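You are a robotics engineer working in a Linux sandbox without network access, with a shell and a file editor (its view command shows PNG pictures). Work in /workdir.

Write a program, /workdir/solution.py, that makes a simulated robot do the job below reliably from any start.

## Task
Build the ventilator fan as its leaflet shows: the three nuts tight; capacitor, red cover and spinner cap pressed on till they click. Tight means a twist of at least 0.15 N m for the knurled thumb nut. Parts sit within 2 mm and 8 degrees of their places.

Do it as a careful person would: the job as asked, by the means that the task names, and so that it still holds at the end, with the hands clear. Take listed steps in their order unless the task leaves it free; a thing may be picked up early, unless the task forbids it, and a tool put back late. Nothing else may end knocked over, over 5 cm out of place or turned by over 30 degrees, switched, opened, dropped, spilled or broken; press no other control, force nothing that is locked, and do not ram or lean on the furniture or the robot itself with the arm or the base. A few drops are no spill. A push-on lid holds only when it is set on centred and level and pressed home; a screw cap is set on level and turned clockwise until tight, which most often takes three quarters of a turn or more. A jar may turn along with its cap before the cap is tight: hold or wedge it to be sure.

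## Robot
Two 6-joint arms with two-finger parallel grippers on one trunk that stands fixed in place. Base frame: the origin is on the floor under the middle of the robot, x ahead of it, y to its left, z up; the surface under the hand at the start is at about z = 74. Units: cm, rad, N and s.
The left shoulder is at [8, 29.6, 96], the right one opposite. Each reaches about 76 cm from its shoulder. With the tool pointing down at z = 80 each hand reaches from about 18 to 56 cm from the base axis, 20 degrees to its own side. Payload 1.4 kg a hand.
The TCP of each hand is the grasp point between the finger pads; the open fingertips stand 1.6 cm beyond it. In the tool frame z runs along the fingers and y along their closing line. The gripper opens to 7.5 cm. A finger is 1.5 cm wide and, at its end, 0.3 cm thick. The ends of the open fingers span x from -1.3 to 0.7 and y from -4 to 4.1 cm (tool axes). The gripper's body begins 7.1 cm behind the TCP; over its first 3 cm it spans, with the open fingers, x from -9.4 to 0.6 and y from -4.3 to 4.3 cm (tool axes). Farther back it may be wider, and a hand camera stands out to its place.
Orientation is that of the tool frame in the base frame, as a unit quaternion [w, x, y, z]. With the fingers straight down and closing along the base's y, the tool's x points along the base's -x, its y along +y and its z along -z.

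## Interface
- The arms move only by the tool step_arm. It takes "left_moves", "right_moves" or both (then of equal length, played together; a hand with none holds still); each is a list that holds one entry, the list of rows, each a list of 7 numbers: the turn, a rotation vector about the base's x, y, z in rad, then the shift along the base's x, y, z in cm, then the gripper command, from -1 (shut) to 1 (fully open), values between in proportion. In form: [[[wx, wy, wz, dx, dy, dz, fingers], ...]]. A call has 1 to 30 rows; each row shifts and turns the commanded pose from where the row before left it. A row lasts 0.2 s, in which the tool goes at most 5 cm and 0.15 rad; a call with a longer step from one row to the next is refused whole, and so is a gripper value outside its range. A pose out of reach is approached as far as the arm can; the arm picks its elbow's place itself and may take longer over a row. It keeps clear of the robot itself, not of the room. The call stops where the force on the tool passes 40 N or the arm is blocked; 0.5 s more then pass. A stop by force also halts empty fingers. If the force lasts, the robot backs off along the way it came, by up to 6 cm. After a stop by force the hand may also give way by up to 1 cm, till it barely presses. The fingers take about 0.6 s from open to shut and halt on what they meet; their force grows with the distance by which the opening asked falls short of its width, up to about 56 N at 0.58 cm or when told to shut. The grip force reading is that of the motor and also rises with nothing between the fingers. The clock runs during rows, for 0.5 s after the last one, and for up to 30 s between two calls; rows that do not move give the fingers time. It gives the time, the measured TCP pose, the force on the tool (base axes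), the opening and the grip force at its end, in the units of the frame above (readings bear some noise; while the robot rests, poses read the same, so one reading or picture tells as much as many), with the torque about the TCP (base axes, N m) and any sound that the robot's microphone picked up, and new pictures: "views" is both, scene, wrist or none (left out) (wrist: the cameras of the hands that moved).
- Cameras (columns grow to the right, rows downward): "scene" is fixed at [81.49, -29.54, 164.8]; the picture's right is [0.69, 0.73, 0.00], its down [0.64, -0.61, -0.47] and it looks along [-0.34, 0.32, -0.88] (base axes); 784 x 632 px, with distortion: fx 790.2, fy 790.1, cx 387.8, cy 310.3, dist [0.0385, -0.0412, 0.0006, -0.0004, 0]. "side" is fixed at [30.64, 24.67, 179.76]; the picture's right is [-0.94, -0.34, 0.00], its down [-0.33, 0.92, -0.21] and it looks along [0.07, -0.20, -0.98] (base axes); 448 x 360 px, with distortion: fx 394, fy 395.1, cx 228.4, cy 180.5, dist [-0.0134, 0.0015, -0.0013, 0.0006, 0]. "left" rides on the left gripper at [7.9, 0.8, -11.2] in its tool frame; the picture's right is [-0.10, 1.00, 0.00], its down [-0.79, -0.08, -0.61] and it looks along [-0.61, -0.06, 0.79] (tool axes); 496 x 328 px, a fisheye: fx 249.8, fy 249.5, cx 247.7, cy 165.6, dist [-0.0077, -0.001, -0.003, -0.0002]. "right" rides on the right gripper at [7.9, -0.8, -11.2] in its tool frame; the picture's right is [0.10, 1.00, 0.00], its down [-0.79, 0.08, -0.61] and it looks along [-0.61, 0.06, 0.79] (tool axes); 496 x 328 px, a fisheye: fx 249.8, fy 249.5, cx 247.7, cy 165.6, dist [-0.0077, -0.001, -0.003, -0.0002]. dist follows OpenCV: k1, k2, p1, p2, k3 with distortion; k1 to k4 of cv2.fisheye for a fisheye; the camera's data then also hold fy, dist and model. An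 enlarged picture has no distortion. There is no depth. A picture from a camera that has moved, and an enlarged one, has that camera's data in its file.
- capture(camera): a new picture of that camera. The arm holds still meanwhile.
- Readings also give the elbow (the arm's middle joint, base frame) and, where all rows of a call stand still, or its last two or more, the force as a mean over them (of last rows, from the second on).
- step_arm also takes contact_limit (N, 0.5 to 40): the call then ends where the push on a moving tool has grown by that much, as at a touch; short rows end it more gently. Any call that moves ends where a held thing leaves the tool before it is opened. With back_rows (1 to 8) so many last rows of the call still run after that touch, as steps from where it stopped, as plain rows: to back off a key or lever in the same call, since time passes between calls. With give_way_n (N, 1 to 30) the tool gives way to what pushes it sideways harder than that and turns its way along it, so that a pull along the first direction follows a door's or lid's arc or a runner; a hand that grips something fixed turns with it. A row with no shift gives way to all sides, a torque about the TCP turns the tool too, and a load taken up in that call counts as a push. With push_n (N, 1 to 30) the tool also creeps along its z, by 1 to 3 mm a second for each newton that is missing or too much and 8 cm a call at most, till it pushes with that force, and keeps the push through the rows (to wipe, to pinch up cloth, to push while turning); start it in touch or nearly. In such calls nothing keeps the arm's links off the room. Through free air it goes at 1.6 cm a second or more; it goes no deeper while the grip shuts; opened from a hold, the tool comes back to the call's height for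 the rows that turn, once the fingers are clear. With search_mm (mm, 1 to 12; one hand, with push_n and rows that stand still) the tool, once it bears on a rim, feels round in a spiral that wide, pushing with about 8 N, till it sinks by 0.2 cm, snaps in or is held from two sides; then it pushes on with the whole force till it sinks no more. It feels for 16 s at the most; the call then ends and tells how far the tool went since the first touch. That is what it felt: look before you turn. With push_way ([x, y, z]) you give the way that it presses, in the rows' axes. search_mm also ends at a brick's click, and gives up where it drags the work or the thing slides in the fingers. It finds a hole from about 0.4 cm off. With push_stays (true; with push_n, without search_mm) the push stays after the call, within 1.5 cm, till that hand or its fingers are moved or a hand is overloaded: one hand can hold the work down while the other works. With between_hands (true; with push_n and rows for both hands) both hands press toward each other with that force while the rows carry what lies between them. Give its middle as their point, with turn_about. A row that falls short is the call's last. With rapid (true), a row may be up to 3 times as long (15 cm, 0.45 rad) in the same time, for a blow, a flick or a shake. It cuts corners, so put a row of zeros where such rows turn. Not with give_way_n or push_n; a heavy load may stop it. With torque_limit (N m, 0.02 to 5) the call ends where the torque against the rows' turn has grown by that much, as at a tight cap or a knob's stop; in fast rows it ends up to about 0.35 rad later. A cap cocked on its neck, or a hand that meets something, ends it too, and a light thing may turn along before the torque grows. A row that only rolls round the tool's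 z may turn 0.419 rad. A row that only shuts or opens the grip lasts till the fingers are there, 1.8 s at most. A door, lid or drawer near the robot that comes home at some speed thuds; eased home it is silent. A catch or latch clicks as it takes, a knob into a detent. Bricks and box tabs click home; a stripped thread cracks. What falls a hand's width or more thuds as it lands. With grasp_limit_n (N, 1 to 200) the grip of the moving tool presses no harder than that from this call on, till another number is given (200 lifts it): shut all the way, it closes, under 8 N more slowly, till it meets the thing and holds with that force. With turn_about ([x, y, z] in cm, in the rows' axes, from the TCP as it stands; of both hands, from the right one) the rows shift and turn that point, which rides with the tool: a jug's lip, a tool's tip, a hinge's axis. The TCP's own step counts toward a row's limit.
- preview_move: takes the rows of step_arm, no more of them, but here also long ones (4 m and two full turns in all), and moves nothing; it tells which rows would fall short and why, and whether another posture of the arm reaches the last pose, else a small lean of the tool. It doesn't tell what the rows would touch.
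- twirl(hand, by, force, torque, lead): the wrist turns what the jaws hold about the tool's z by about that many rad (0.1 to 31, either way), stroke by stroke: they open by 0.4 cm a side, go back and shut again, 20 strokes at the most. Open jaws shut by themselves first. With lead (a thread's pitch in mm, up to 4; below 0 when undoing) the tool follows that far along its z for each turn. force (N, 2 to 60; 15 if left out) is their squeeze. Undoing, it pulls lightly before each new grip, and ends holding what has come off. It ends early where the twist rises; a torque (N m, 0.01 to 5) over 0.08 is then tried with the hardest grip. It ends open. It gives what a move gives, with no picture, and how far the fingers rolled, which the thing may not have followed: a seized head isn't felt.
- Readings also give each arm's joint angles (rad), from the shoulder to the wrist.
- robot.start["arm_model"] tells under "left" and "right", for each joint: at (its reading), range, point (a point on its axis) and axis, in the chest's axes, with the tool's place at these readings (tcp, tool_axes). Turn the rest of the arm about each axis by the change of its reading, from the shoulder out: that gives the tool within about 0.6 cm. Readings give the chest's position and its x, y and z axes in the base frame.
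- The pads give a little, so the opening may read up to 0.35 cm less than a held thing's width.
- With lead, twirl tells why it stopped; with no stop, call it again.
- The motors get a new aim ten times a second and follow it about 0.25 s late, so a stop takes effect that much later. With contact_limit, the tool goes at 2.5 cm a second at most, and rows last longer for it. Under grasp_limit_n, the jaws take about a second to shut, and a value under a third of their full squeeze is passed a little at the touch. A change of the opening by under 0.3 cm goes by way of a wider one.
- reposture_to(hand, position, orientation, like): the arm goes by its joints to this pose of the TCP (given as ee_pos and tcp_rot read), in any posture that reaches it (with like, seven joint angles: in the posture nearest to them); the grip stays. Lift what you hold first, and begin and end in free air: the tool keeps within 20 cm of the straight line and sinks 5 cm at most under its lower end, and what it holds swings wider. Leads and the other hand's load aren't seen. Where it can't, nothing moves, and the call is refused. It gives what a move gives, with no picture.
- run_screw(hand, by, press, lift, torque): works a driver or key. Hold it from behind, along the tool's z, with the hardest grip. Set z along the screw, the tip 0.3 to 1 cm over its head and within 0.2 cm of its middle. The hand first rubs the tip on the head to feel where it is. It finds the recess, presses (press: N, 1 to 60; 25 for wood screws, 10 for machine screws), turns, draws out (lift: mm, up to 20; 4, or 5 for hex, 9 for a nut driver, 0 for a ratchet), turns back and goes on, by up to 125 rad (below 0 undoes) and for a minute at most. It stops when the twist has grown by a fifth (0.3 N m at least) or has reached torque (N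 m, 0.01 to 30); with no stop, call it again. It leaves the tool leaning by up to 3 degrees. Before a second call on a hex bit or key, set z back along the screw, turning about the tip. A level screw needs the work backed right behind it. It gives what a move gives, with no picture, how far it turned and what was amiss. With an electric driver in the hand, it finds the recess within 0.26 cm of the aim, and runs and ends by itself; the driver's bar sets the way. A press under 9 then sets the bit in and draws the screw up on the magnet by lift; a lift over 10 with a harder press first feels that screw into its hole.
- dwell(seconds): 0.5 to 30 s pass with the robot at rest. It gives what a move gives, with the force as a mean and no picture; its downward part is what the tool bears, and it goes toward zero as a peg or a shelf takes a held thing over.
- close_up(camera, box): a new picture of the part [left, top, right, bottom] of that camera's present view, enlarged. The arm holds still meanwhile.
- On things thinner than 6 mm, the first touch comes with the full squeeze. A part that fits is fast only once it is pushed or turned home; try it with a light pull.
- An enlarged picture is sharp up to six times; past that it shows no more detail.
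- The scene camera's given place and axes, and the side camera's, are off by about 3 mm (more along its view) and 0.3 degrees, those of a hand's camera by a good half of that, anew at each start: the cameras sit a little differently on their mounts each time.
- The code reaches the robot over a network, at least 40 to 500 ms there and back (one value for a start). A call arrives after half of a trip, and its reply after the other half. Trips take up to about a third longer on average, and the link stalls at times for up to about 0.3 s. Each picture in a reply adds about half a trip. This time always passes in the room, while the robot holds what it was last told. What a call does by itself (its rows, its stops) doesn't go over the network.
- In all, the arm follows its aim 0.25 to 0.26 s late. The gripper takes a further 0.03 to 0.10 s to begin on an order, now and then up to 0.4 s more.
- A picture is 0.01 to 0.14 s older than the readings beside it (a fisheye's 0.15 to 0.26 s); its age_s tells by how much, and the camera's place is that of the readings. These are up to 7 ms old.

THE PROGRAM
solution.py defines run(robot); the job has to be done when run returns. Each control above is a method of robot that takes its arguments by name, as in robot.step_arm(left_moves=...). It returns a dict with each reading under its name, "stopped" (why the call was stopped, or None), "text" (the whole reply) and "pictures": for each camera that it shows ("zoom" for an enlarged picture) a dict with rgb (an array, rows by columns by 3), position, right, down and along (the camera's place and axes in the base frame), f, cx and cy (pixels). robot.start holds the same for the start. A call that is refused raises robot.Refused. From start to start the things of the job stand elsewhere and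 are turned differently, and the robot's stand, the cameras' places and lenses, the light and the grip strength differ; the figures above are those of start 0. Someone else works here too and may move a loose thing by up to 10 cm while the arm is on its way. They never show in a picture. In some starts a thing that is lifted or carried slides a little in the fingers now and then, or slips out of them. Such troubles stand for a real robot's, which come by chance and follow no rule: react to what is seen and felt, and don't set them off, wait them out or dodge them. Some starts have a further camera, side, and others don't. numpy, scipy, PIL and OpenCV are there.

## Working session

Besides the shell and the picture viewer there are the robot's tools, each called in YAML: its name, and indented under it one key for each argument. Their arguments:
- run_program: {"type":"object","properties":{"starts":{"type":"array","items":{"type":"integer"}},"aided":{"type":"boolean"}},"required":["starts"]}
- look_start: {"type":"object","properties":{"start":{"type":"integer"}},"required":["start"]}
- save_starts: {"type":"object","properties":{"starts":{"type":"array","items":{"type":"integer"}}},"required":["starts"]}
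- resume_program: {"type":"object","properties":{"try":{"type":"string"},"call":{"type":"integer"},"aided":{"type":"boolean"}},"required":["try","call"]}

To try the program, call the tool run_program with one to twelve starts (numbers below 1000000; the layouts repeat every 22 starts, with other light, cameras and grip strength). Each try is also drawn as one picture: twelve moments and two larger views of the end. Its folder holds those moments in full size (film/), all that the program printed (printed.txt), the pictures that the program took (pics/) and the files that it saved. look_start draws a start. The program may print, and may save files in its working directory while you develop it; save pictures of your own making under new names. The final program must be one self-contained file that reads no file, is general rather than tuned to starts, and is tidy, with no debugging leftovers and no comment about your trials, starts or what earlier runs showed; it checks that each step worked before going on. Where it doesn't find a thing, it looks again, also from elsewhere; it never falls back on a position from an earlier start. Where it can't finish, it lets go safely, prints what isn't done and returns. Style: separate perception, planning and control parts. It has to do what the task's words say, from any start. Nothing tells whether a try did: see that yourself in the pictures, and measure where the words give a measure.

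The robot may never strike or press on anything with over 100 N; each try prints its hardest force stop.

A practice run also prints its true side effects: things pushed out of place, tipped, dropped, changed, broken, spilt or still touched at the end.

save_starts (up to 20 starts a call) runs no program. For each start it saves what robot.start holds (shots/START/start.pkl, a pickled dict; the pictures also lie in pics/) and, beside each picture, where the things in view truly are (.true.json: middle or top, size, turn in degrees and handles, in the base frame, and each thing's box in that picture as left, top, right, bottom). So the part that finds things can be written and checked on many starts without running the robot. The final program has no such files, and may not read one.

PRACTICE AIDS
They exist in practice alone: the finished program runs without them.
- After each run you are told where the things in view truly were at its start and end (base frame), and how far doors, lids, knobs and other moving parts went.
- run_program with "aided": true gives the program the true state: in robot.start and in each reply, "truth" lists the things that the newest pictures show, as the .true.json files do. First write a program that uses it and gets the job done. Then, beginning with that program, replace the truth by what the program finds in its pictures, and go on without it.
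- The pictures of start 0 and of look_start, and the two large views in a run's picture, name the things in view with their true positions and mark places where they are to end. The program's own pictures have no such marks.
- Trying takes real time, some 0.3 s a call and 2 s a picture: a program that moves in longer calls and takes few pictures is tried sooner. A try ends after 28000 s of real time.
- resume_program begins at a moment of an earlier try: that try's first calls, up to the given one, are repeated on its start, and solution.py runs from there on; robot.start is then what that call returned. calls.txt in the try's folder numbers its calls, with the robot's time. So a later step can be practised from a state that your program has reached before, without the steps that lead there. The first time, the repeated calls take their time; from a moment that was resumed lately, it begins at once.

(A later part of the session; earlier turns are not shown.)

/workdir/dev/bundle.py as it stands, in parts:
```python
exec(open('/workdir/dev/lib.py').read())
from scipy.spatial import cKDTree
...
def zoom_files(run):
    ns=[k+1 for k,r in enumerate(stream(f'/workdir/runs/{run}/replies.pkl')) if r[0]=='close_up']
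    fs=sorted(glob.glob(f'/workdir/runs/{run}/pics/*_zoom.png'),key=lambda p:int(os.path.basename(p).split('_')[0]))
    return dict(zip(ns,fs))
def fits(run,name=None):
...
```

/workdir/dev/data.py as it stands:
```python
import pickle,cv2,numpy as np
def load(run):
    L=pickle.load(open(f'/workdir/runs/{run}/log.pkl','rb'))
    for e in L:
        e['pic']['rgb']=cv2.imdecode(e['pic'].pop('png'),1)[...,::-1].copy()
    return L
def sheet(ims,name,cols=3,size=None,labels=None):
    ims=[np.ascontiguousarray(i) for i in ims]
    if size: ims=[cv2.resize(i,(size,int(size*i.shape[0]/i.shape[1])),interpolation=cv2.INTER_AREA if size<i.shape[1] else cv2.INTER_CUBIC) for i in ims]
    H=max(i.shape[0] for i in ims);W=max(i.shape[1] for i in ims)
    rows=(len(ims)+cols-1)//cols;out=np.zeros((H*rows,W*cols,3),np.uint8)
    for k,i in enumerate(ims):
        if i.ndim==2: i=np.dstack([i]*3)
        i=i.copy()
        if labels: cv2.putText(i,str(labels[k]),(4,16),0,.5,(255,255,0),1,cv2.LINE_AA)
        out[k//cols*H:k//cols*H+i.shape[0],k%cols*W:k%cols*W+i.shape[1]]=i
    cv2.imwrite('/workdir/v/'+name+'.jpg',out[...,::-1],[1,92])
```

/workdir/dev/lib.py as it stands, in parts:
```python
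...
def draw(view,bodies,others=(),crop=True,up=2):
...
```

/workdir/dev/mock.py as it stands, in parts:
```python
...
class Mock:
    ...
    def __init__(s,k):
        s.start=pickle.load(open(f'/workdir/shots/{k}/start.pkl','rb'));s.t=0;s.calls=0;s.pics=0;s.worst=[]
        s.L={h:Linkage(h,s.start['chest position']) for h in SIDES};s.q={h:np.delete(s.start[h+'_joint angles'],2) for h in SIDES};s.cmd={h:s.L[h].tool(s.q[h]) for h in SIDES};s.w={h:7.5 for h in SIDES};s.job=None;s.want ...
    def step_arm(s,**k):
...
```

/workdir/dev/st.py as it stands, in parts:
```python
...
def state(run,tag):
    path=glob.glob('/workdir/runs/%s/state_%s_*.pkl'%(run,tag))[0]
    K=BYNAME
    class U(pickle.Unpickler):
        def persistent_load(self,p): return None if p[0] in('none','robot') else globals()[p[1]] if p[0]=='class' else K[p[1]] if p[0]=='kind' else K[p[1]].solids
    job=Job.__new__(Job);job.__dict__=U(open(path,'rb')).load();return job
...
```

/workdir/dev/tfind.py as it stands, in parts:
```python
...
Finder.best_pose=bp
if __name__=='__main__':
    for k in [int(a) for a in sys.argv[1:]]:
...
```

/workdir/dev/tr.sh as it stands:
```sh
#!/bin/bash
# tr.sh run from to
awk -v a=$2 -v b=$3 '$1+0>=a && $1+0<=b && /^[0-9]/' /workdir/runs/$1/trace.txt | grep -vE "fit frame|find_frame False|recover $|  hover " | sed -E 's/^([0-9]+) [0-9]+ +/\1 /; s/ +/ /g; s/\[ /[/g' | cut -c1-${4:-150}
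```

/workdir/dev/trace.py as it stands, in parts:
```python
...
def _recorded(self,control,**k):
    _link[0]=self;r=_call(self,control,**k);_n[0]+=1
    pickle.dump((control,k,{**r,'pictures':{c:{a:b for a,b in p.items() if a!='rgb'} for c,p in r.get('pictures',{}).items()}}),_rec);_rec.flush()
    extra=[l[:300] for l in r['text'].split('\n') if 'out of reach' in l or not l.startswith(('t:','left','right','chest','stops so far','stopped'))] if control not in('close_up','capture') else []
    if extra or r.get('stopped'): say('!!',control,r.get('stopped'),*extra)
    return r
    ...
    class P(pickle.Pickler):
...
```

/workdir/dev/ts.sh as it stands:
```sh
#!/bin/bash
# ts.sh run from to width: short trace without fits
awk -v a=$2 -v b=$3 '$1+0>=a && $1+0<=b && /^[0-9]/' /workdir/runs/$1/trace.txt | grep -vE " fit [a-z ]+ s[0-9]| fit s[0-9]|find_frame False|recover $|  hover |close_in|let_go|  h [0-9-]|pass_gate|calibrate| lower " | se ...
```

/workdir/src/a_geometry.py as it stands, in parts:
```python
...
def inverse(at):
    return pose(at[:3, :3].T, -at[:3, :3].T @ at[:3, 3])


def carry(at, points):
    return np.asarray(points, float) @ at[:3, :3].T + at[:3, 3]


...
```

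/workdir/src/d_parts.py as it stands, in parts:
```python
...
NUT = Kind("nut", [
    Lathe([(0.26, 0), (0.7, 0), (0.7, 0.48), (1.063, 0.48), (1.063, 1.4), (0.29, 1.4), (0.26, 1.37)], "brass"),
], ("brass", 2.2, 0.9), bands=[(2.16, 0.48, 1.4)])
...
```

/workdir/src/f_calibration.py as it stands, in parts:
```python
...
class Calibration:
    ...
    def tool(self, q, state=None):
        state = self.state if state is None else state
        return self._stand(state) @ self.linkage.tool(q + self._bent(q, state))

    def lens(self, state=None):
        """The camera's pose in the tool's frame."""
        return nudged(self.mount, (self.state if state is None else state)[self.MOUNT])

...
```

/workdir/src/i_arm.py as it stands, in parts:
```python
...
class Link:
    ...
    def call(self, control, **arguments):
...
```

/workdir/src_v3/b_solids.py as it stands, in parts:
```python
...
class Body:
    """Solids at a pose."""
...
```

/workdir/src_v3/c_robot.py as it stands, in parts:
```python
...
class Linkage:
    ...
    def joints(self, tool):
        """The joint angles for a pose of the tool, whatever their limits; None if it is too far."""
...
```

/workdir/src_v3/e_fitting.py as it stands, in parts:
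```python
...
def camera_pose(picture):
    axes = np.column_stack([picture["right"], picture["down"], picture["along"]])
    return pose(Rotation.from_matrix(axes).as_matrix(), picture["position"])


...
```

View /workdir/runs/015_start157/film.png

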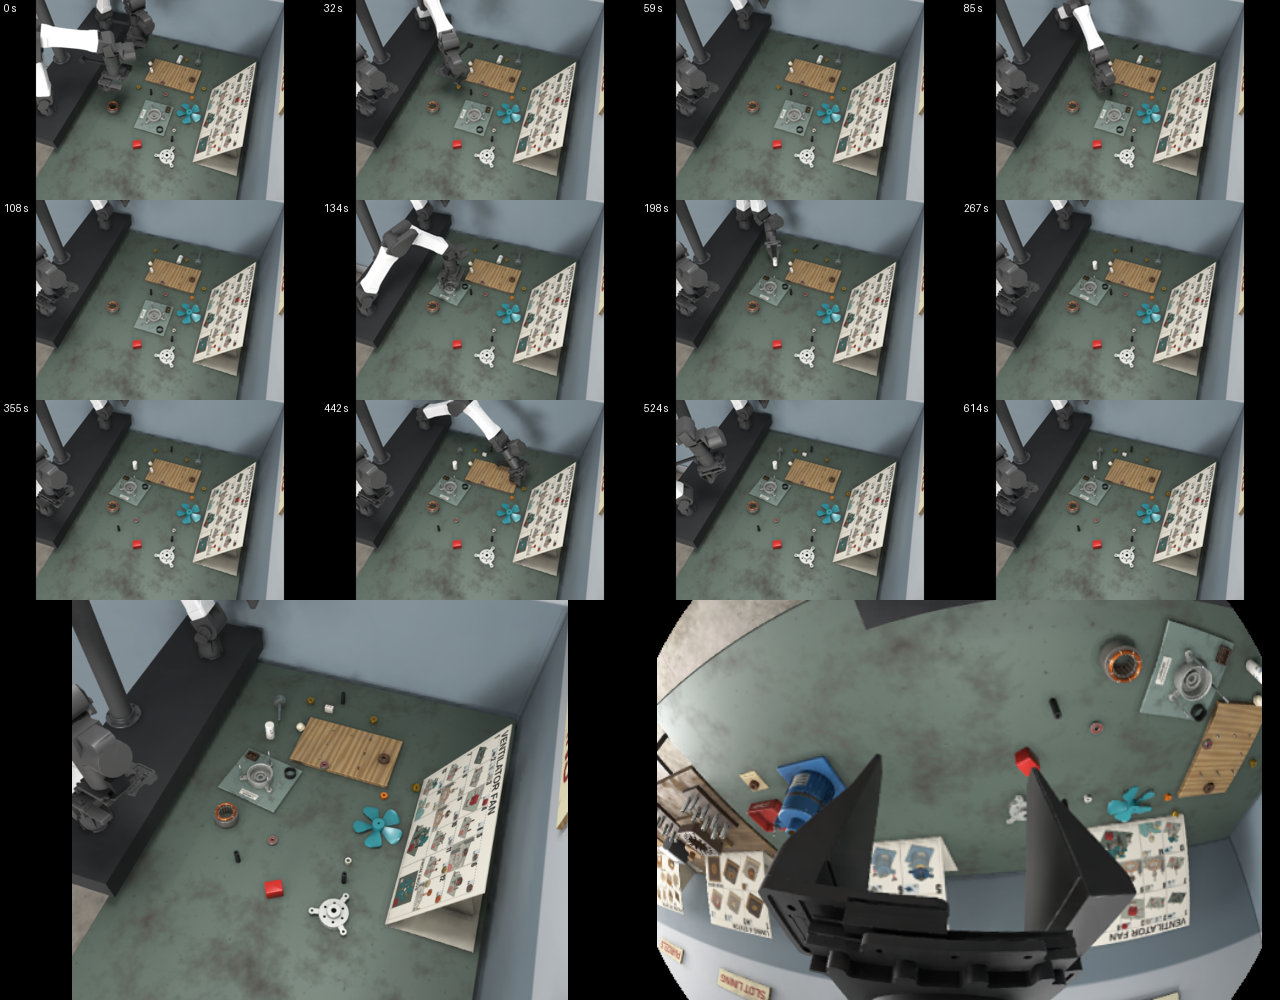

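```bash
cd /workdir && cat dev/bundle.py | head -40; cat > dev/see.py <<'E'
# see.py run name call... : pictures of these calls (the picture taken at or just before), and truth
exec(open('/workdir/dev/lib.py').read())
def stream(path):
    with open(path,'rb') as f:
        while True:
            try: yield pickle.load(f)
            except EOFError: return
def replies(run): return [None]+list(stream('/workdir/runs/%s/replies.pkl'%run))
def picfiles(run):
    R=replies(run);fs=sorted((f for f in glob.glob('/workdir/runs/%s/pics/*.png'%run) if not os.path.basename(f).startswith('000')),key=lambda f:int(os.path.basename(f).split('_')[0]))
    ns=[n for n,r in enumerate(R) if r and r[2]['pictures']];return dict(zip(ns,fs))
def truths(run,name):
    last=None
    for n,r in enumerate(replies(run)):
        if r and r[2].get('truth'):
            T=r[2]['truth'];T=T['things'] if isinstance(T,dict) else T
            yield n,[(t['centre'],t.get('tilt'),t.get('yaw')) for t in T if name in t['name']]
if __name__=='__main__':
    run,name=sys.argv[1:3];P=picfiles(run);ns=[]
    for a in sys.argv[3:]:
        lo,hi=map(int,a.split('-')) if '-' in a else (int(a),int(a));ns+=[n for n in P if lo<=n<=hi]
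    sheet([cv2.imread(P[n])[...,::-1] for n in ns],'see',cols=min(4,len(ns)) if len(ns)!=6 else 3,size=320 if len(ns)>3 and len(ns)!=6 else 420,labels=ns)
    if name!='-':
        for n,t in truths(run,name):
            if n in ns: print(n,t)
E
dev/tr.sh 015_start157 224 256 150; python dev/see.py 015_start157 nut 224-256
```

```text
exec(open('/workdir/dev/lib.py').read())
from scipy.spatial import cKDTree
BYNAME={v.name:v for v in list(globals().values()) if isinstance(v,Kind)}
def stream(path):
    f=open(path,'rb')
    while True:
        try: yield pickle.load(f)
        except EOFError: return
def zoom_files(run):
    ns=[k+1 for k,r in enumerate(stream(f'/workdir/runs/{run}/replies.pkl')) if r[0]=='close_up']
    fs=sorted(glob.glob(f'/workdir/runs/{run}/pics/*_zoom.png'),key=lambda p:int(os.path.basename(p).split('_')[0]))
    return dict(zip(ns,fs))
def fits(run,name=None):
    out=[];files=zoom_files(run)
    for e in stream(f'/workdir/runs/{run}/fits.pkl'):
        if name and e['name']!=[name]: continue
        p=files.get(e['n'])
        if p is None: continue
        rgb=cv2.imread(p)[...,::-1].copy()
        e['view']=View(dict(rgb=rgb,f=e['f'],cx=e['c'][0],cy=e['c'][1]),e['cam'])
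        e['others']=[Thing(BYNAME[n],a) if isinstance(n,str) else gripper_body(a,n/10) for n,a in e['others'] if n is not None]
        out.append(e)
    return out
def bundle(make,p0,obs,free=None,iters=(4,3,2.5,2,1.5,1.5),psig=.15,slack=(1,.1)):
    free=free or list(p0);p=dict(p0);SP=spread_of(*slack)
    for rad in iters:
        S=make(p);n=len(free);A=np.eye(n)/psig**2;b=-np.array([p[k]-p0[k] for k in free])/psig**2
        DS=[make({**p,k:p[k]+1e-4}) for k in free];sc=[]
        for o in obs:
            v,oth=o['view'],o['others'];sp_=o.get('sp',SP)
            f=fit_pose(v,Body(S,o.get('anchor',o['at'])),sp_,oth,reach=max(rad,6) if 'anchor' in o else rad);at=o['at']=f.at;sc.append(f.score)
            e=Edges(v,Body(S,at),oth);eye=carry(inverse(at),v.eye);sp=6/v.scale(at[:3,3])
            if len(e.points)<8: continue
            allp=lambda S_:np.concatenate([x[0] for s in S_ for x in s.edges(eye,sp)])
            P=allp(S);idx=cKDTree(P).query(e.points)[1]
            world,nr,off,worth=e.match(at,rad)
            loc=(world-v.eye)@v.at[:3,:3];d=loc[:,2:]
            sl=np.hstack([nr,-(nr*loc[:,:2]).sum(1,keepdims=True)/d])*v.f/d@v.at[:3,:3].T
            Jp=np.hstack([sl,np.cross(world-at[:3,3],sl)]);Jd=np.zeros((len(idx),n))
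            for j,D in enumerate(DS):
224 fit rotor s0.25 sh1.00 d [-0.13 -0.11 0.02] [-0.1 -0. 0.4] chi0
224 errand Errand L nut[69.3 11.7 74. ] cost 2.6 tilt44 w2.2 o3.8 cpu 130
224 take Errand L nut[69.3 11.7 74. ] cost 2.6 tilt44 w2.2 o3.8
226 fit nut s0.40 sh1.00 d [-0.48 0.22 -0.32] [0.1 0.5 0. ] chi6
231 close_in 4 [-0.1 0.02 -0.14] 0.3
234 SETBACK the fingers missed the nut
235 reconsider nut[68.7 12. 73.9]
237 search L [68.66 11.98 74.64] 4.76 [nut] -> []
238 fit nut s0.56 sh1.00 d [2.45 -0.45 -0.03] [0.1 0.1 -0. ] chi16
238 errand Raking L nut[71. 11.6 74. ] cost 4.0 tilt54 w0.0 o0.0 cpu 135
238 rake Raking L nut[71. 11.6 74. ] cost 4.0 tilt54 w0.0 o0.0
240 fit nut s0.38 sh1.00 d [0.12 -0.67 -0.17] [-0.1 0.3 -0.1] chi9
248 close_in 7 [-0.04 0.03 -0.07] 2.5
251 reconsider nut[67.6 8.1 73.9]
253 search L [67.65 8.11 74.62] 4.76 [nut] -> []
254 fit nut s0.10 sh1.00 d [2.73 -0.03 0.12] [0. 0. -0.] chi22
255 search L [67.65 8.11 74.62] 13 [nut] -> []
```

View /workdir/v/see.jpg

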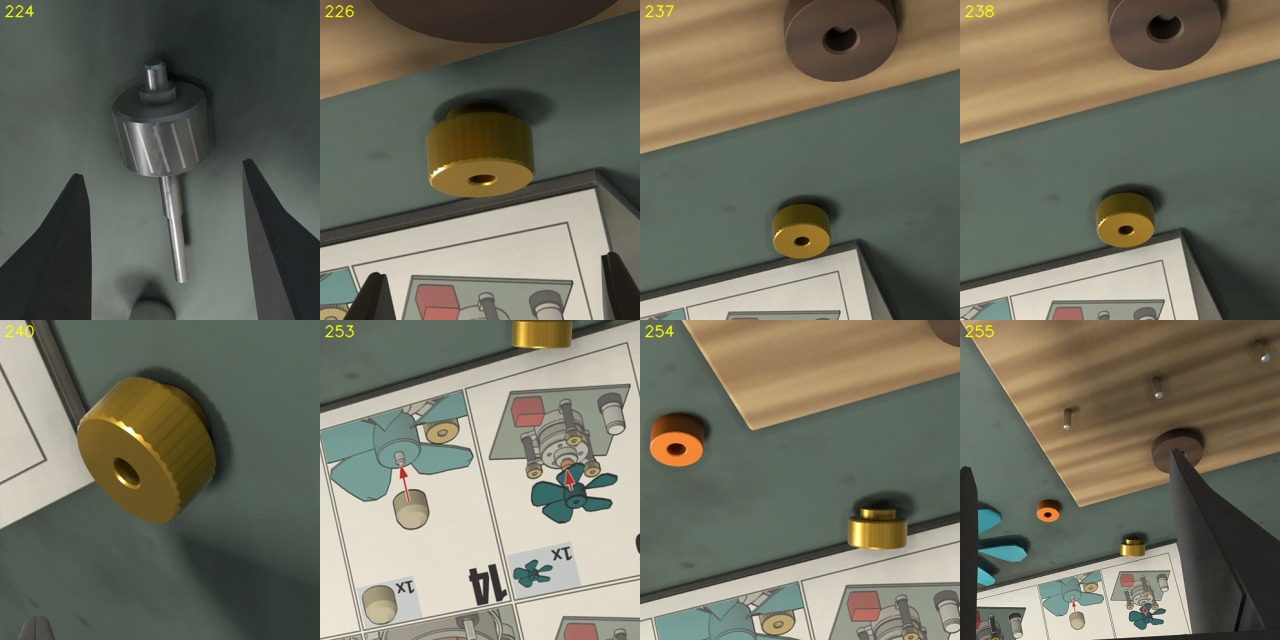

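```bash
cd /workdir && cat dev/calls.py dev/st.py; python dev/calls.py 015_start157 left 225 255 | cut -c1-200; python - <<'E'
exec(open('/workdir/dev/see.py').read().split("if __name__")[0])
R=replies('015_start157')
for n in (237,238,253,254,255): p=R[n][2]['pictures']['zoom'];print(n,R[n][1],p['position'],np.round(p['along'],2),p['f'],p['cx'],p['cy'],p.get('age_s'))
E
```

```text
import sys;exec(open('/workdir/dev/bundle.py').read())
run,h,a,b=sys.argv[1],sys.argv[2],int(sys.argv[3]),int(sys.argv[4])
R=list(stream(f'/workdir/runs/{run}/replies.pkl'))
for n in range(a,b+1):
    c,k,r=R[n-1]
    if h+'_ee_pos' not in r: print(n,c);continue
    m=np.array(k[h+'_moves'][0]) if h+'_moves' in k else np.zeros((0,7))
    print(n,c[:5],len(m),m[:,3:6].sum(0),np.degrees(m[:,:3].sum(0)).round(1),{a:b for a,b in k.items() if 'moves' not in a and a!='push_way'} or '',r['t'],r[h+'_ee_pos'],r[h+'_ft_force'],r[h+'_wrist_torque'][2],r[h+'_gripper_width'],r['stopped'] or '')
exec(open('/workdir/dev/bundle.py').read())
def state(run,tag):
    path=glob.glob('/workdir/runs/%s/state_%s_*.pkl'%(run,tag))[0]
    K=BYNAME
    class U(pickle.Unpickler):
        def persistent_load(self,p): return None if p[0] in('none','robot') else globals()[p[1]] if p[0]=='class' else K[p[1]] if p[0]=='kind' else K[p[1]].solids
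    job=Job.__new__(Job);job.__dict__=U(open(path,'rb')).load();return job
def topview(room,name='a',extra=(),s=12):
    im=np.full((100*s,70*s,3),255,np.uint8)
    P=lambda p:np.round(np.stack([(p[:,0]-15)*s,(52-p[:,1])*s],1)).astype(np.int32)
    for t in list(room.things)+list(extra):
        o=t.outline();o=o[o[:,2]<TABLE+12] if getattr(t,'kind',None) is LEAFLET else o
        cv2.polylines(im,[cv2.convexHull(P(o))],True,(0,0,0) if isinstance(t,Thing) else (255,0,0),1)
        if isinstance(t,Thing): cv2.putText(im,t.kind.name.split()[-1][:4],tuple(P(t.middle[None])[0].tolist()),0,.4,(0,0,255),1)
    cv2.line(im,(0,int((52-room.left)*s)),(70*s,int((52-room.left)*s)),(0,150,0))
    return im
225 step_ 17 [ 38.   -14.46  -3.31] [-20.7 -47.2  50.1]  442.1 [66.95, 13.35, 78.28] [-0.4, 0.2, 1.8] -0.04 3.78 
226 close_up
227 step_ 2 [-0.66  0.32 -0.23] [0.1 0.2 0. ]  443.5 [65.92, 13.65, 76.87] [4.8, -0.7, -0.8] -0.02 3.78 
228 step_ 3 [ 1.62 -0.58 -0.91] [-0.4 -0.5  0.4]  444.7 [68.04, 12.99, 77.17] [-0.7, 1.0, 1.7] 0.0 3.78 
229 step_ 3 [-0.27 -0.04 -0.98] [0.1 0.8 0. ]  446.0 [67.61, 13.06, 75.87] [-6.7, 2.0, 1.1] -0.02 3.78 
230 step_ 3 [ 0.29 -0.12 -0.3 ] [ 0.  0. -0.]  447.2 [67.94, 12.86, 75.6] [-3.2, 1.4, 0.2] -0.06 3.78 
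231 step_ 3 [ 0.29 -0.09 -0.32] [ 0.  0. -0.]  448.4 [68.32, 12.7, 75.4] [7.8, -2.0, -1.6] -0.1 3.78 
232 step_ 2 [0. 0. 0.] [0. 0. 0.]  449.7 [68.29, 12.72, 75.3] [-0.7, 0.4, -0.2] -0.02 0.01 
233 step_ 2 [0. 0. 0.] [0. 0. 0.]  450.9 [68.29, 12.72, 75.29] [-0.4, 0.3, 1.0] -0.02 3.75 
234 step_ 5 [-2.53  0.96  2.43] [ 0.2  0.1 -0. ]  452.5 [65.37, 13.51, 76.75] [-2.2, 1.8, -2.1] -0.08 3.75 
235 step_ 15 [ 0.04  0.   13.07] [-0. -0.  0.]  456.1 [65.53, 13.6, 89.71] [3.0, -1.5, -0.7] -0.01 3.75 
236 step_ 8 [-10.83   1.73  -2.9 ] [ 9.6 28.6  3.4]  458.4 [55.06, 15.35, 87.88] [6.8, -1.8, 2.3] -0.05 7.51 
237 close_up
238 close_up
239 step_ 19 [ 16.25  -2.33 -10.52] [-26.3 -47.7  82.8]  467.9 [71.06, 13.07, 77.48] [8.9, -2.5, -1.6] -0.06 0.01 
240 close_up
241 step_ 2 [ 0.14 -0.68 -0.07] [ 0.   0.  -0.1]  469.7 [71.09, 12.44, 77.04] [-2.7, 1.3, 0.9] -0.04 0.01 
242 step_ 3 [ 0.33 -0.09 -1.88] [ 0.9 -0.4  0.7]  471.0 [71.45, 12.39, 75.23] [-15.1, 6.1, 3.5] -0.05 0.01 
243 step_ 3 [ 0.02 -0.01 -0.52] [ 0.3 -0.2  0.1]  472.2 [71.6, 12.36, 75.02] [-1.6, 0.5, 0.6] -0.01 0.01 
244 step_ 3 [-0.13 -0.03 -0.44] [ 0.  0. -0.]  473.4 [71.72, 12.35, 74.92] [-0.5, 0.2, 1.3] -0.04 0.01 
245 step_ 3 [-0.21 -0.05 -0.43] [ 0.  0. -0.]  474.7 [71.75, 12.35, 74.88] [0.0, 0.0, 1.8] -0.04 0.01 
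246 step_ 3 [-0.19 -0.02 -0.35] [ 0.  0. -0.]  475.9 [71.78, 12.34, 74.81] [0.4, 0.1, 1.9] -0.1 0.01 
247 step_ 3 [-0.22 -0.03 -0.37] [ 0.  0. -0.]  477.1 [71.82, 12.39, 74.74] [0.5, 0.6, 2.0] -0.03 0.01 
248 step_ 3 [-0.21  0.01 -0.61] [ 0.  0. -0.]  478.3 [71.55, 12.36, 74.17] [-1.6, 0.9, 2.5] -0.02 0.01 
249 step_ 10 [-3.47 -2.82 -0.19] [ 0.3  0.  -0. ]  480.9 [68.65, 10.23, 73.78] [3.7, 0.6, 0.4] -0.06 0.01 
250 step_ 6 [-0.39 -0.49  4.05] [ 0.1  3.7 -2.2]  482.9 [66.58, 9.25, 75.48] [10.2, -4.4, -3.9] 0.06 0.01 
251 step_ 5 [2.15 0.68 2.21] [-0.8 -4.2  1.8]  484.5 [68.45, 9.45, 77.74] [-0.3, -0.2, -0.9] -0.02 0.01 
252 step_ 17 [-14.35   2.89   9.12] [ 26.2  48.8 -85.4]  488.6 [53.72, 12.74, 85.97] [4.4, -2.1, -2.4] 0.05 7.49 
253 close_up
254 close_up
255 close_up
237 {'camera': 'left', 'box': [219, 97, 302, 180]} [45.81 19.47 97.23] [ 0.7  -0.31 -0.64] 1434.1 170.2 411.4 0.234
238 {'camera': 'left', 'box': [218, 100, 301, 183]} [45.79 19.59 97.11] [ 0.7  -0.31 -0.65] 1438.5 176.0 393.7 0.227
253 {'camera': 'left', 'box': [220, 122, 303, 205]} [45.35 17.21 95.92] [ 0.64 -0.34 -0.69] 1451.8 164.2 260.8 0.211
254 {'camera': 'left', 'box': [219, 125, 301, 208]} [45.37 17.21 95.91] [ 0.64 -0.34 -0.69] 1451.8 173.4 242.5 0.217
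255 {'camera': 'left', 'box': [179, 60, 358, 238]} [45.33 17.21 95.82] [ 0.63 -0.34 -0.7 ] 612.0 184.5 298.4 0.227
```

```bash
cd /workdir && cat > /tmp/a.py <<'E'
exec(open('/workdir/dev/st.py').read())
run='015_start157';R=[None]+list(stream(f'/workdir/runs/{run}/replies.pkl'));job=state(run,'h');arm=job.arms[0];C=arm.calibration
F={e['n']:e for e in fits(run,'nut')}
q=lambda n:np.delete(R[n][2]['left_joint angles'],2)
e=F[226];print('prior',e['prior'][:3,3],'fit',e['at'][:3,3],'cam',e['cam'][:3,3],'sd',np.sqrt(np.diag(e['spread'])))
cam=C.tool(q(225))@C.lens();nut=cam@inverse(e['cam'])@e['at'];print('nut by final calib',nut[:3,3],'cam',cam[:3,3])
p=R[226][2]['pictures']['zoom'];q2=arm.linkage.joints(camera_pose(p)@inverse(C.mount));print(q2-q(225))
nut=C.tool(q2)@C.lens()@inverse(e['cam'])@e['at'];print(nut[:3,3])
for n in range(227,234):
    t=C.tool(q(n));print(n,'tcp',t[:3,3],'point in tool',carry(inverse(t)@nut,[0,0,1.21]),'tip rel',carry(t,[0,0,1.6])-nut[:3,3])
fs=zoom_files(run)
for n in (253,254): print(fs[n],{k:v for k,v in pic(fs[n][:-4]).items() if k in('f','cx','cy','age_s')})
sheet([draw(F[n]['view'],[Body(NUT.solids,F[n]['at'])],crop=False,up=1) for n in (226,240)]+[cv2.imread(fs[253])[...,::-1]],'a',3,420)
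E
python /tmp/a.py
```

```text
prior [69.27 11.67 74.  ] fit [68.78 11.89 73.68] cam [54.22 18.57 81.18] sd [0.64 0.62 0.15 0.01 0.01 0.01]
nut by final calib [68.89 11.97 73.97] cam [54.3  18.65 81.4 ]
[ 0.  0. -0.  0.  0.  0.]
[68.87 11.95 73.9 ]
227 tcp [65.62 13.18 77.65] point in tool [-0.71 -0.04  4.25] tip rel [-2.2   0.84  2.61]
228 tcp [67.76 12.6  78.  ] point in tool [ 1.19 -0.24  2.92] tip rel [-0.03  0.26  2.98]
229 tcp [67.33 12.59 76.65] point in tool [-0.09 -0.07  2.27] tip rel [-0.48  0.25  1.62]
230 tcp [67.63 12.44 76.37] point in tool [-0.05 -0.03  1.84] tip rel [-0.18  0.1   1.34]
231 tcp [68.01 12.33 76.2 ] point in tool [ 0.11 -0.06  1.44] tip rel [ 0.21 -0.01  1.17]
232 tcp [67.99 12.3  76.06] point in tool [ 0.   -0.02  1.35] tip rel [ 0.19 -0.04  1.03]
233 tcp [67.98 12.27 76.06] point in tool [0.   0.01 1.35] tip rel [ 0.17 -0.08  1.03]
/workdir/runs/015_start157/pics/290_zoom.png {'f': 1451.8, 'cx': 164.2, 'cy': 260.8, 'age_s': 0.211}
/workdir/runs/015_start157/pics/291_zoom.png {'f': 1451.8, 'cx': 173.4, 'cy': 242.5, 'age_s': 0.217}
```

View /workdir/v/a.jpg

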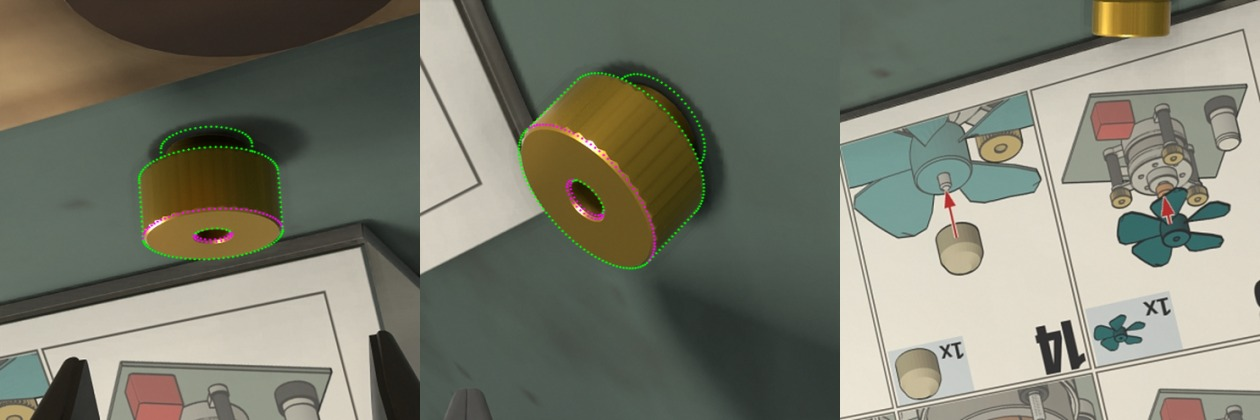

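```bash
cd /workdir && for r in 164 166; do echo == $r; dev/ts.sh 015_start$r 0 999 135 | grep -vE "^[0-9]+ (take|held|put_down)|sweep \[(board|frame)"; done
```

```text
== 164
0 survey
12 room frame[46.1 0.6 74. ] board[52.2 20.9 73.9] leaflet[72.8 -2.5 74. ] propeller[64.5 2.1 74. ] shield[53. -22. 74.] stator[37. -17
30 reconsider collar[38.9 13.9 75.2]
34 search L [38.94 13.89 75.65] 4.35 [collar] -> [collar[39.5 13.5 74. ]]
34 reconsider nut[39.9 28.9 75.2]
37 search L [39.85 28.89 75.9 ] 4.76 [nut] -> [nut[39.7 28.9 75.2]]
37 reconsider tube[62. 30.4 74. ]
40 search L [62.04 30.44 76. ] 5.60 [tube] -> [tube[61.9 30.6 74. ]]
40 reconsider rotor[50.2 27.7 75.2]
43 search L [50.16 27.74 80.2 ] 9.64 [rotor] -> [rotor[49.9 27.7 75.2]]
43 reconsider cap[67.8 29.4 74. ]
46 search L [67.82 29.42 75.01] 5.11 [spinner cap] -> [cap[67.7 29.7 74. ]]
46 reconsider carrier[54.6 30.8 75.1] T89
49 search L [54.46 31.76 75.14] 5.26 [fuse carrier] -> [carrier[54.3 32.8 75.1] T89]
49 ROOM frame[46.1 0.6 74. ] board[52.2 20.9 73.9] leaflet[72.8 -2.5 74. ] propeller[64.5 2.1 74. ] shield[53. -22. 74.] stator[37. -17
49 site_frame
69 errand Moving L carrier[54.3 32.8 75.1] T89 cost 1.5 tilt0 w1.1 o2.7 cpu 17
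86 errand Errand L carrier[41.9 38.8 75.2] T89 cost 3.6 tilt54 w1.2 o2.8 cpu 18
106 reconsider carrier[34.8 38.5 74. ]
109 search L [34.77 38.45 74.96] 5.26 [fuse carrier] -> [carrier[34.8 38.5 75.8] T179]
109 errand Moving L carrier[34.8 38.5 75.8] T179 cost 2.3 tilt0 w1.1 o2.7 cpu 38
111 SETBACK the fuse carrier is not where it was
112 reconsider carrier[34.8 38.5 75.8] T179
114 search L [34.82 38.46 74.77] 5.26 [fuse carrier] -> []
117 search L [34.82 38.46 74.77] 13 [fuse carrier] -> [carrier[34.7 46.1 73.9]]
118 reconsider carrier[34.7 46.1 73.9]
119 !! step_arm None left hand out of reach, approached as far as the arm can: row 4 (row 4: the arm would meet the robot's body; short
121 search L [34.73 46.11 74.93] 5.26 [fuse carrier] -> [carrier[34.6 46. 73.9]]
121 GAVE UP fuse carrier
121 errand Errand L bearing[69.3 11.8 74. ] cost 1.9 tilt50 w2.4 o4.0 cpu 49
138 errand Errand L bearing[30.1 13.7 74. ] cost 0.8 tilt0 w2.4 o4.0 cpu 73
154 errand Errand L nut[36.5 22.9 74. ] cost 0.3 tilt0 w2.2 o3.8 cpu 92
173 errand Errand L nut[32. 16. 74.] cost 1.0 tilt0 w2.2 o3.8 cpu 111
190 errand Errand L nut[31.8 23.5 74. ] cost 0.4 tilt0 w2.2 o3.8 cpu 129
207 errand Errand L nut[32. 15.9 74. ] cost 1.0 tilt0 w2.2 o3.8 cpu 147
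223 errand Errand L nut[32. 23.5 74. ] cost 0.3 tilt0 w2.2 o3.8 cpu 163
240 errand Errand L nut[32. 16.1 74. ] cost 1.1 tilt0 w2.2 o3.8 cpu 180
256 errand Errand L nut[32. 23.5 74. ] cost 0.3 tilt0 w2.2 o3.8 cpu 197
273 ROOM frame[32.9 -0. 74. ] board[52. 20.7 73.9] leaflet[72.8 -2.5 74. ] propeller[64.5 2.1 74. ] shield[53. -22. 74.] stator[37. -17
== 166
0 survey
12 room frame[49. -1. 74.] board[52.3 25.2 73.9] leaflet[72.9 2.7 74. ] propeller[65. 4.9 74. ] shield[58. -20.2 74. ] stator[28.5 0.9 
30 reconsider collar[62.6 18.6 75.2]
34 search L [62.57 18.61 75.65] 4.35 [collar] -> [collar[62.1 19. 75.2]]
34 reconsider nut[45.3 15.4 74. ]
37 search L [45.25 15.36 74.7 ] 4.76 [nut] -> [nut[44.9 15.6 74. ]]
37 reconsider capacitor[66.6 25.8 75.2] T89
39 search L [69.1 25.82 75.26] 6.76 [capacitor] -> []
40 reconsider cap[41.9 20.4 75.2]
42 search L [41.87 20.38 76.21] 5.11 [spinner cap] -> []
43 reconsider rotor[44.3 40.1 74. ]
45 search L [44.3 40.07 79. ] 9.64 [rotor] -> []
47 search L [44.3 40.07 79. ] 13 [rotor] -> []
50 search L [44.3 40.07 79. ] 9.64 [rotor] -> []
53 search L [44.3 40.07 79. ] 13 [rotor] -> []
55 search L [48. 37. 74.] 12 [board,frame,capacitor,fuse carrier,red cover,tube,tube,tube,bearing,stator,rotor,nylon spacer,bearing,end
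57 search L [29. 37. 74.] 12 [board,frame,capacitor,fuse carrier,red cover,tube,tube,tube,bearing,stator,rotor,nylon spacer,bearing,end
59 search L [48. 20. 74.] 12 [board,frame,capacitor,fuse carrier,red cover,tube,tube,tube,bearing,stator,rotor,nylon spacer,bearing,end
61 search L [67. 37. 74.] 12 [board,frame,capacitor,fuse carrier,red cover,tube,tube,tube,bearing,stator,rotor,nylon spacer,bearing,end
63 search L [29. 20. 74.] 12 [board,frame,capacitor,fuse carrier,red cover,tube,tube,tube,bearing,stator,rotor,nylon spacer,bearing,end
65 search L [67. 20. 74.] 12 [board,frame,capacitor,fuse carrier,red cover,tube,tube,tube,bearing,stator,rotor,nylon spacer,bearing,end
67 search L [48. 2. 74.] 12 [board,frame,capacitor,fuse carrier,red cover,tube,tube,tube,bearing,stator,rotor,nylon spacer,bearing,end 
69 search L [29. 2. 74.] 12 [board,frame,capacitor,fuse carrier,red cover,tube,tube,tube,bearing,stator,rotor,nylon spacer,bearing,end 
71 search L [67. 2. 74.] 12 [board,frame,capacitor,fuse carrier,red cover,tube,tube,tube,bearing,stator,rotor,nylon spacer,bearing,end 
74 search R [48. -17. 74.] 12 [board,frame,capacitor,fuse carrier,red cover,tube,tube,tube,bearing,stator,rotor,nylon spacer,bearing,en
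76 search R [29. -17. 74.] 12 [board,frame,capacitor,fuse carrier,red cover,tube,tube,tube,bearing,stator,rotor,nylon spacer,bearing,en
78 search R [67. -17. 74.] 12 [board,frame,capacitor,fuse carrier,red cover,tube,tube,tube,bearing,stator,rotor,nylon spacer,bearing,en
80 search R [48. -36. 74.] 12 [board,frame,capacitor,fuse carrier,red cover,tube,tube,tube,bearing,stator,rotor,nylon spacer,bearing,en
81 !! step_arm None right hand out of reach, approached as far as the arm can: row 8 (row 8: the arm would meet the robot's body; short
82 search R [29. -36. 74.] 12 [board,frame,capacitor,fuse carrier,red cover,tube,tube,tube,bearing,stator,rotor,nylon spacer,bearing,en
84 search R [67. -36. 74.] 12 [board,frame,capacitor,fuse carrier,red cover,tube,tube,tube,bearing,stator,rotor,nylon spacer,bearing,en
84 ROOM frame[49. -1. 74.] board[52.3 25.2 73.9] leaflet[72.9 2.7 74. ] propeller[65. 4.9 74. ] shield[58. -20.2 74. ] stator[28.5 0.9 
84 site_frame
125 errand Moving L capacitor[66.1 26.4 75.2] T89 cost 4.3 tilt34 w2.5 o4.1 cpu 66
144 errand Errand R capacitor[41.3 13.9 75.2] T89 cost 3.1 tilt54 w2.5 o4.1 cpu 69
163 !! step_arm None right hand out of reach, approached as far as the arm can: row 4 (row 4: joint 4 at its end (1 is at the shoulder)
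164 !! step_arm None right hand out of reach, approached as far as the arm can: row 1 (row 1: joint 4 at its end (1 is at the shoulder)
165 !! step_arm None right hand out of reach, approached as far as the arm can: row 1 (row 1: joint 4 at its end (1 is at the shoulder)
166 reconsider capacitor[33.4 -42.5 74. ]
169 search R [33.38 -42.47 76.5 ] 6.76 [capacitor] -> [capacitor[33.5 -42.6 74. ]]
169 errand Errand L carrier[68.5 16. 73.9] cost 2.1 tilt44 w1.2 o2.8 cpu 71
180 SETBACK the fuse carrier does not lie right in the fingers
190 survey
202 room board[52.3 25.2 73.9] leaflet[72.9 2.7 74. ] propeller[65. 4.9 74. ] shield[58. -20.2 74. ] cover[37.1 -32.3 73.9] spacer[53.3
202 sweep [rotor]
206 search L [48. 37. 74.] 12 [rotor] -> []
208 search L [29. 37. 74.] 12 [rotor] -> []
210 search L [48. 20. 74.] 12 [rotor] -> []
212 search L [67. 37. 74.] 12 [rotor] -> []
214 search L [29. 20. 74.] 12 [rotor] -> []
216 search L [67. 20. 74.] 12 [rotor] -> []
218 search L [48. 2. 74.] 12 [rotor] -> []
220 search L [29. 2. 74.] 12 [rotor] -> []
222 search L [67. 2. 74.] 12 [rotor] -> []
225 search R [48. -17. 74.] 12 [rotor] -> []
227 search R [29. -17. 74.] 12 [rotor] -> []
229 search R [67. -17. 74.] 12 [rotor] -> []
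231 search R [48. -36. 74.] 12 [rotor] -> []
232 !! step_arm None right hand out of reach, approached as far as the arm can: row 7 (row 7: the arm would meet the robot's body; shor
233 search R [29. -36. 74.] 12 [rotor] -> []
236 search R [67. -36. 74.] 12 [rotor] -> [rotor[64.5 -41. 82.3] T140]
236 reconsider rotor[64.5 -41. 82.3] T140
238 search R [67.55 -42.02 78.43] 9.64 [rotor] -> []
240 search R [67.55 -42.02 78.43] 13 [rotor] -> []
242 search R [67.55 -42.02 78.43] 9.64 [rotor] -> []
244 search R [67.55 -42.02 78.43] 13 [rotor] -> []
244 survey
255 room board[52.3 25.2 73.9] leaflet[72.9 2.7 74. ] propeller[65. 4.9 74. ] shield[58. -20.2 74. ] cover[37.1 -32.3 73.9] spacer[53.3
255 sweep [rotor]
257 search R [67. -36. 74.] 12 [rotor] -> []
259 search R [48. -36. 74.] 12 [rotor] -> []
261 search R [67. -17. 74.] 12 [rotor] -> []
264 search R [48. -17. 74.] 12 [rotor] -> []
265 !! step_arm None right hand out of reach, approached as far as the arm can: row 9 (row 9: the arm would meet the robot's body; shor
266 search R [29. -36. 74.] 12 [rotor] -> []
269 search L [67. 2. 74.] 12 [rotor] -> []
272 search R [29. -17. 74.] 12 [rotor] -> []
275 search L [48. 2. 74.] 12 [rotor] -> []
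277 search L [29. 2. 74.] 12 [rotor] -> []
279 search L [67. 20. 74.] 12 [rotor] -> []
281 search L [48. 20. 74.] 12 [rotor] -> []
283 search L [29. 20. 74.] 12 [rotor] -> []
285 search L [67. 37. 74.] 12 [rotor] -> []
287 search L [48. 37. 74.] 12 [rotor] -> []
289 search L [29. 37. 74.] 12 [rotor] -> []
290 survey
302 room board[52.3 25.2 73.9] leaflet[72.9 2.7 74. ] propeller[65. 4.9 74. ] shield[58. -20.2 74. ] cover[37.1 -32.3 73.9] spacer[53.3
302 sweep [rotor]
304 search R [67. -36. 74.] 12 [rotor] -> []
306 search R [48. -36. 74.] 12 [rotor] -> []
308 search R [67. -17. 74.] 12 [rotor] -> []
310 search R [48. -17. 74.] 12 [rotor] -> []
311 !! step_arm None right hand out of reach, approached as far as the arm can: row 9 (row 9: the arm would meet the robot's body; shor
312 search R [29. -36. 74.] 12 [rotor] -> []
315 search L [67. 2. 74.] 12 [rotor] -> []
318 search R [29. -17. 74.] 12 [rotor] -> []
321 search L [48. 2. 74.] 12 [rotor] -> []
323 search L [29. 2. 74.] 12 [rotor] -> []
325 search L [67. 20. 74.] 12 [rotor] -> []
327 search L [48. 20. 74.] 12 [rotor] -> []
329 search L [29. 20. 74.] 12 [rotor] -> []
331 search L [67. 37. 74.] 12 [rotor] -> []
333 search L [48. 37. 74.] 12 [rotor] -> []
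335 search L [29. 37. 74.] 12 [rotor] -> []
336 survey
348 room board[52.3 25.2 73.9] leaflet[72.9 2.7 74. ] propeller[65. 4.9 74. ] shield[58. -20.2 74. ] cover[37.1 -32.3 73.9] spacer[53.3
348 sweep [rotor]
350 search R [67. -36. 74.] 12 [rotor] -> []
353 search R [48. -36. 74.] 12 [rotor] -> []
355 search R [67. -17. 74.] 12 [rotor] -> []
357 search R [48. -17. 74.] 12 [rotor] -> []
358 !! step_arm None right hand out of reach, approached as far as the arm can: row 9 (row 9: the arm would meet the robot's body; shor
359 search R [29. -36. 74.] 12 [rotor] -> []
362 search L [67. 2. 74.] 12 [rotor] -> []
365 search R [29. -17. 74.] 12 [rotor] -> []
368 search L [48. 2. 74.] 12 [rotor] -> []
370 search L [29. 2. 74.] 12 [rotor] -> []
372 search L [67. 20. 74.] 12 [rotor] -> []
374 search L [48. 20. 74.] 12 [rotor] -> []
376 search L [29. 20. 74.] 12 [rotor] -> []
379 search L [67. 37. 74.] 12 [rotor] -> []
382 search L [48. 37. 74.] 12 [rotor] -> []
384 search L [29. 37. 74.] 12 [rotor] -> []
384 GAVE UP rotor
384 ROOM frame[35. -0. 74.] board[52.3 25.2 73.9] leaflet[72.9 2.7 74. ] propeller[65. 4.9 74. ] shield[58. -20.2 74. ] stator[33.7 -16
```

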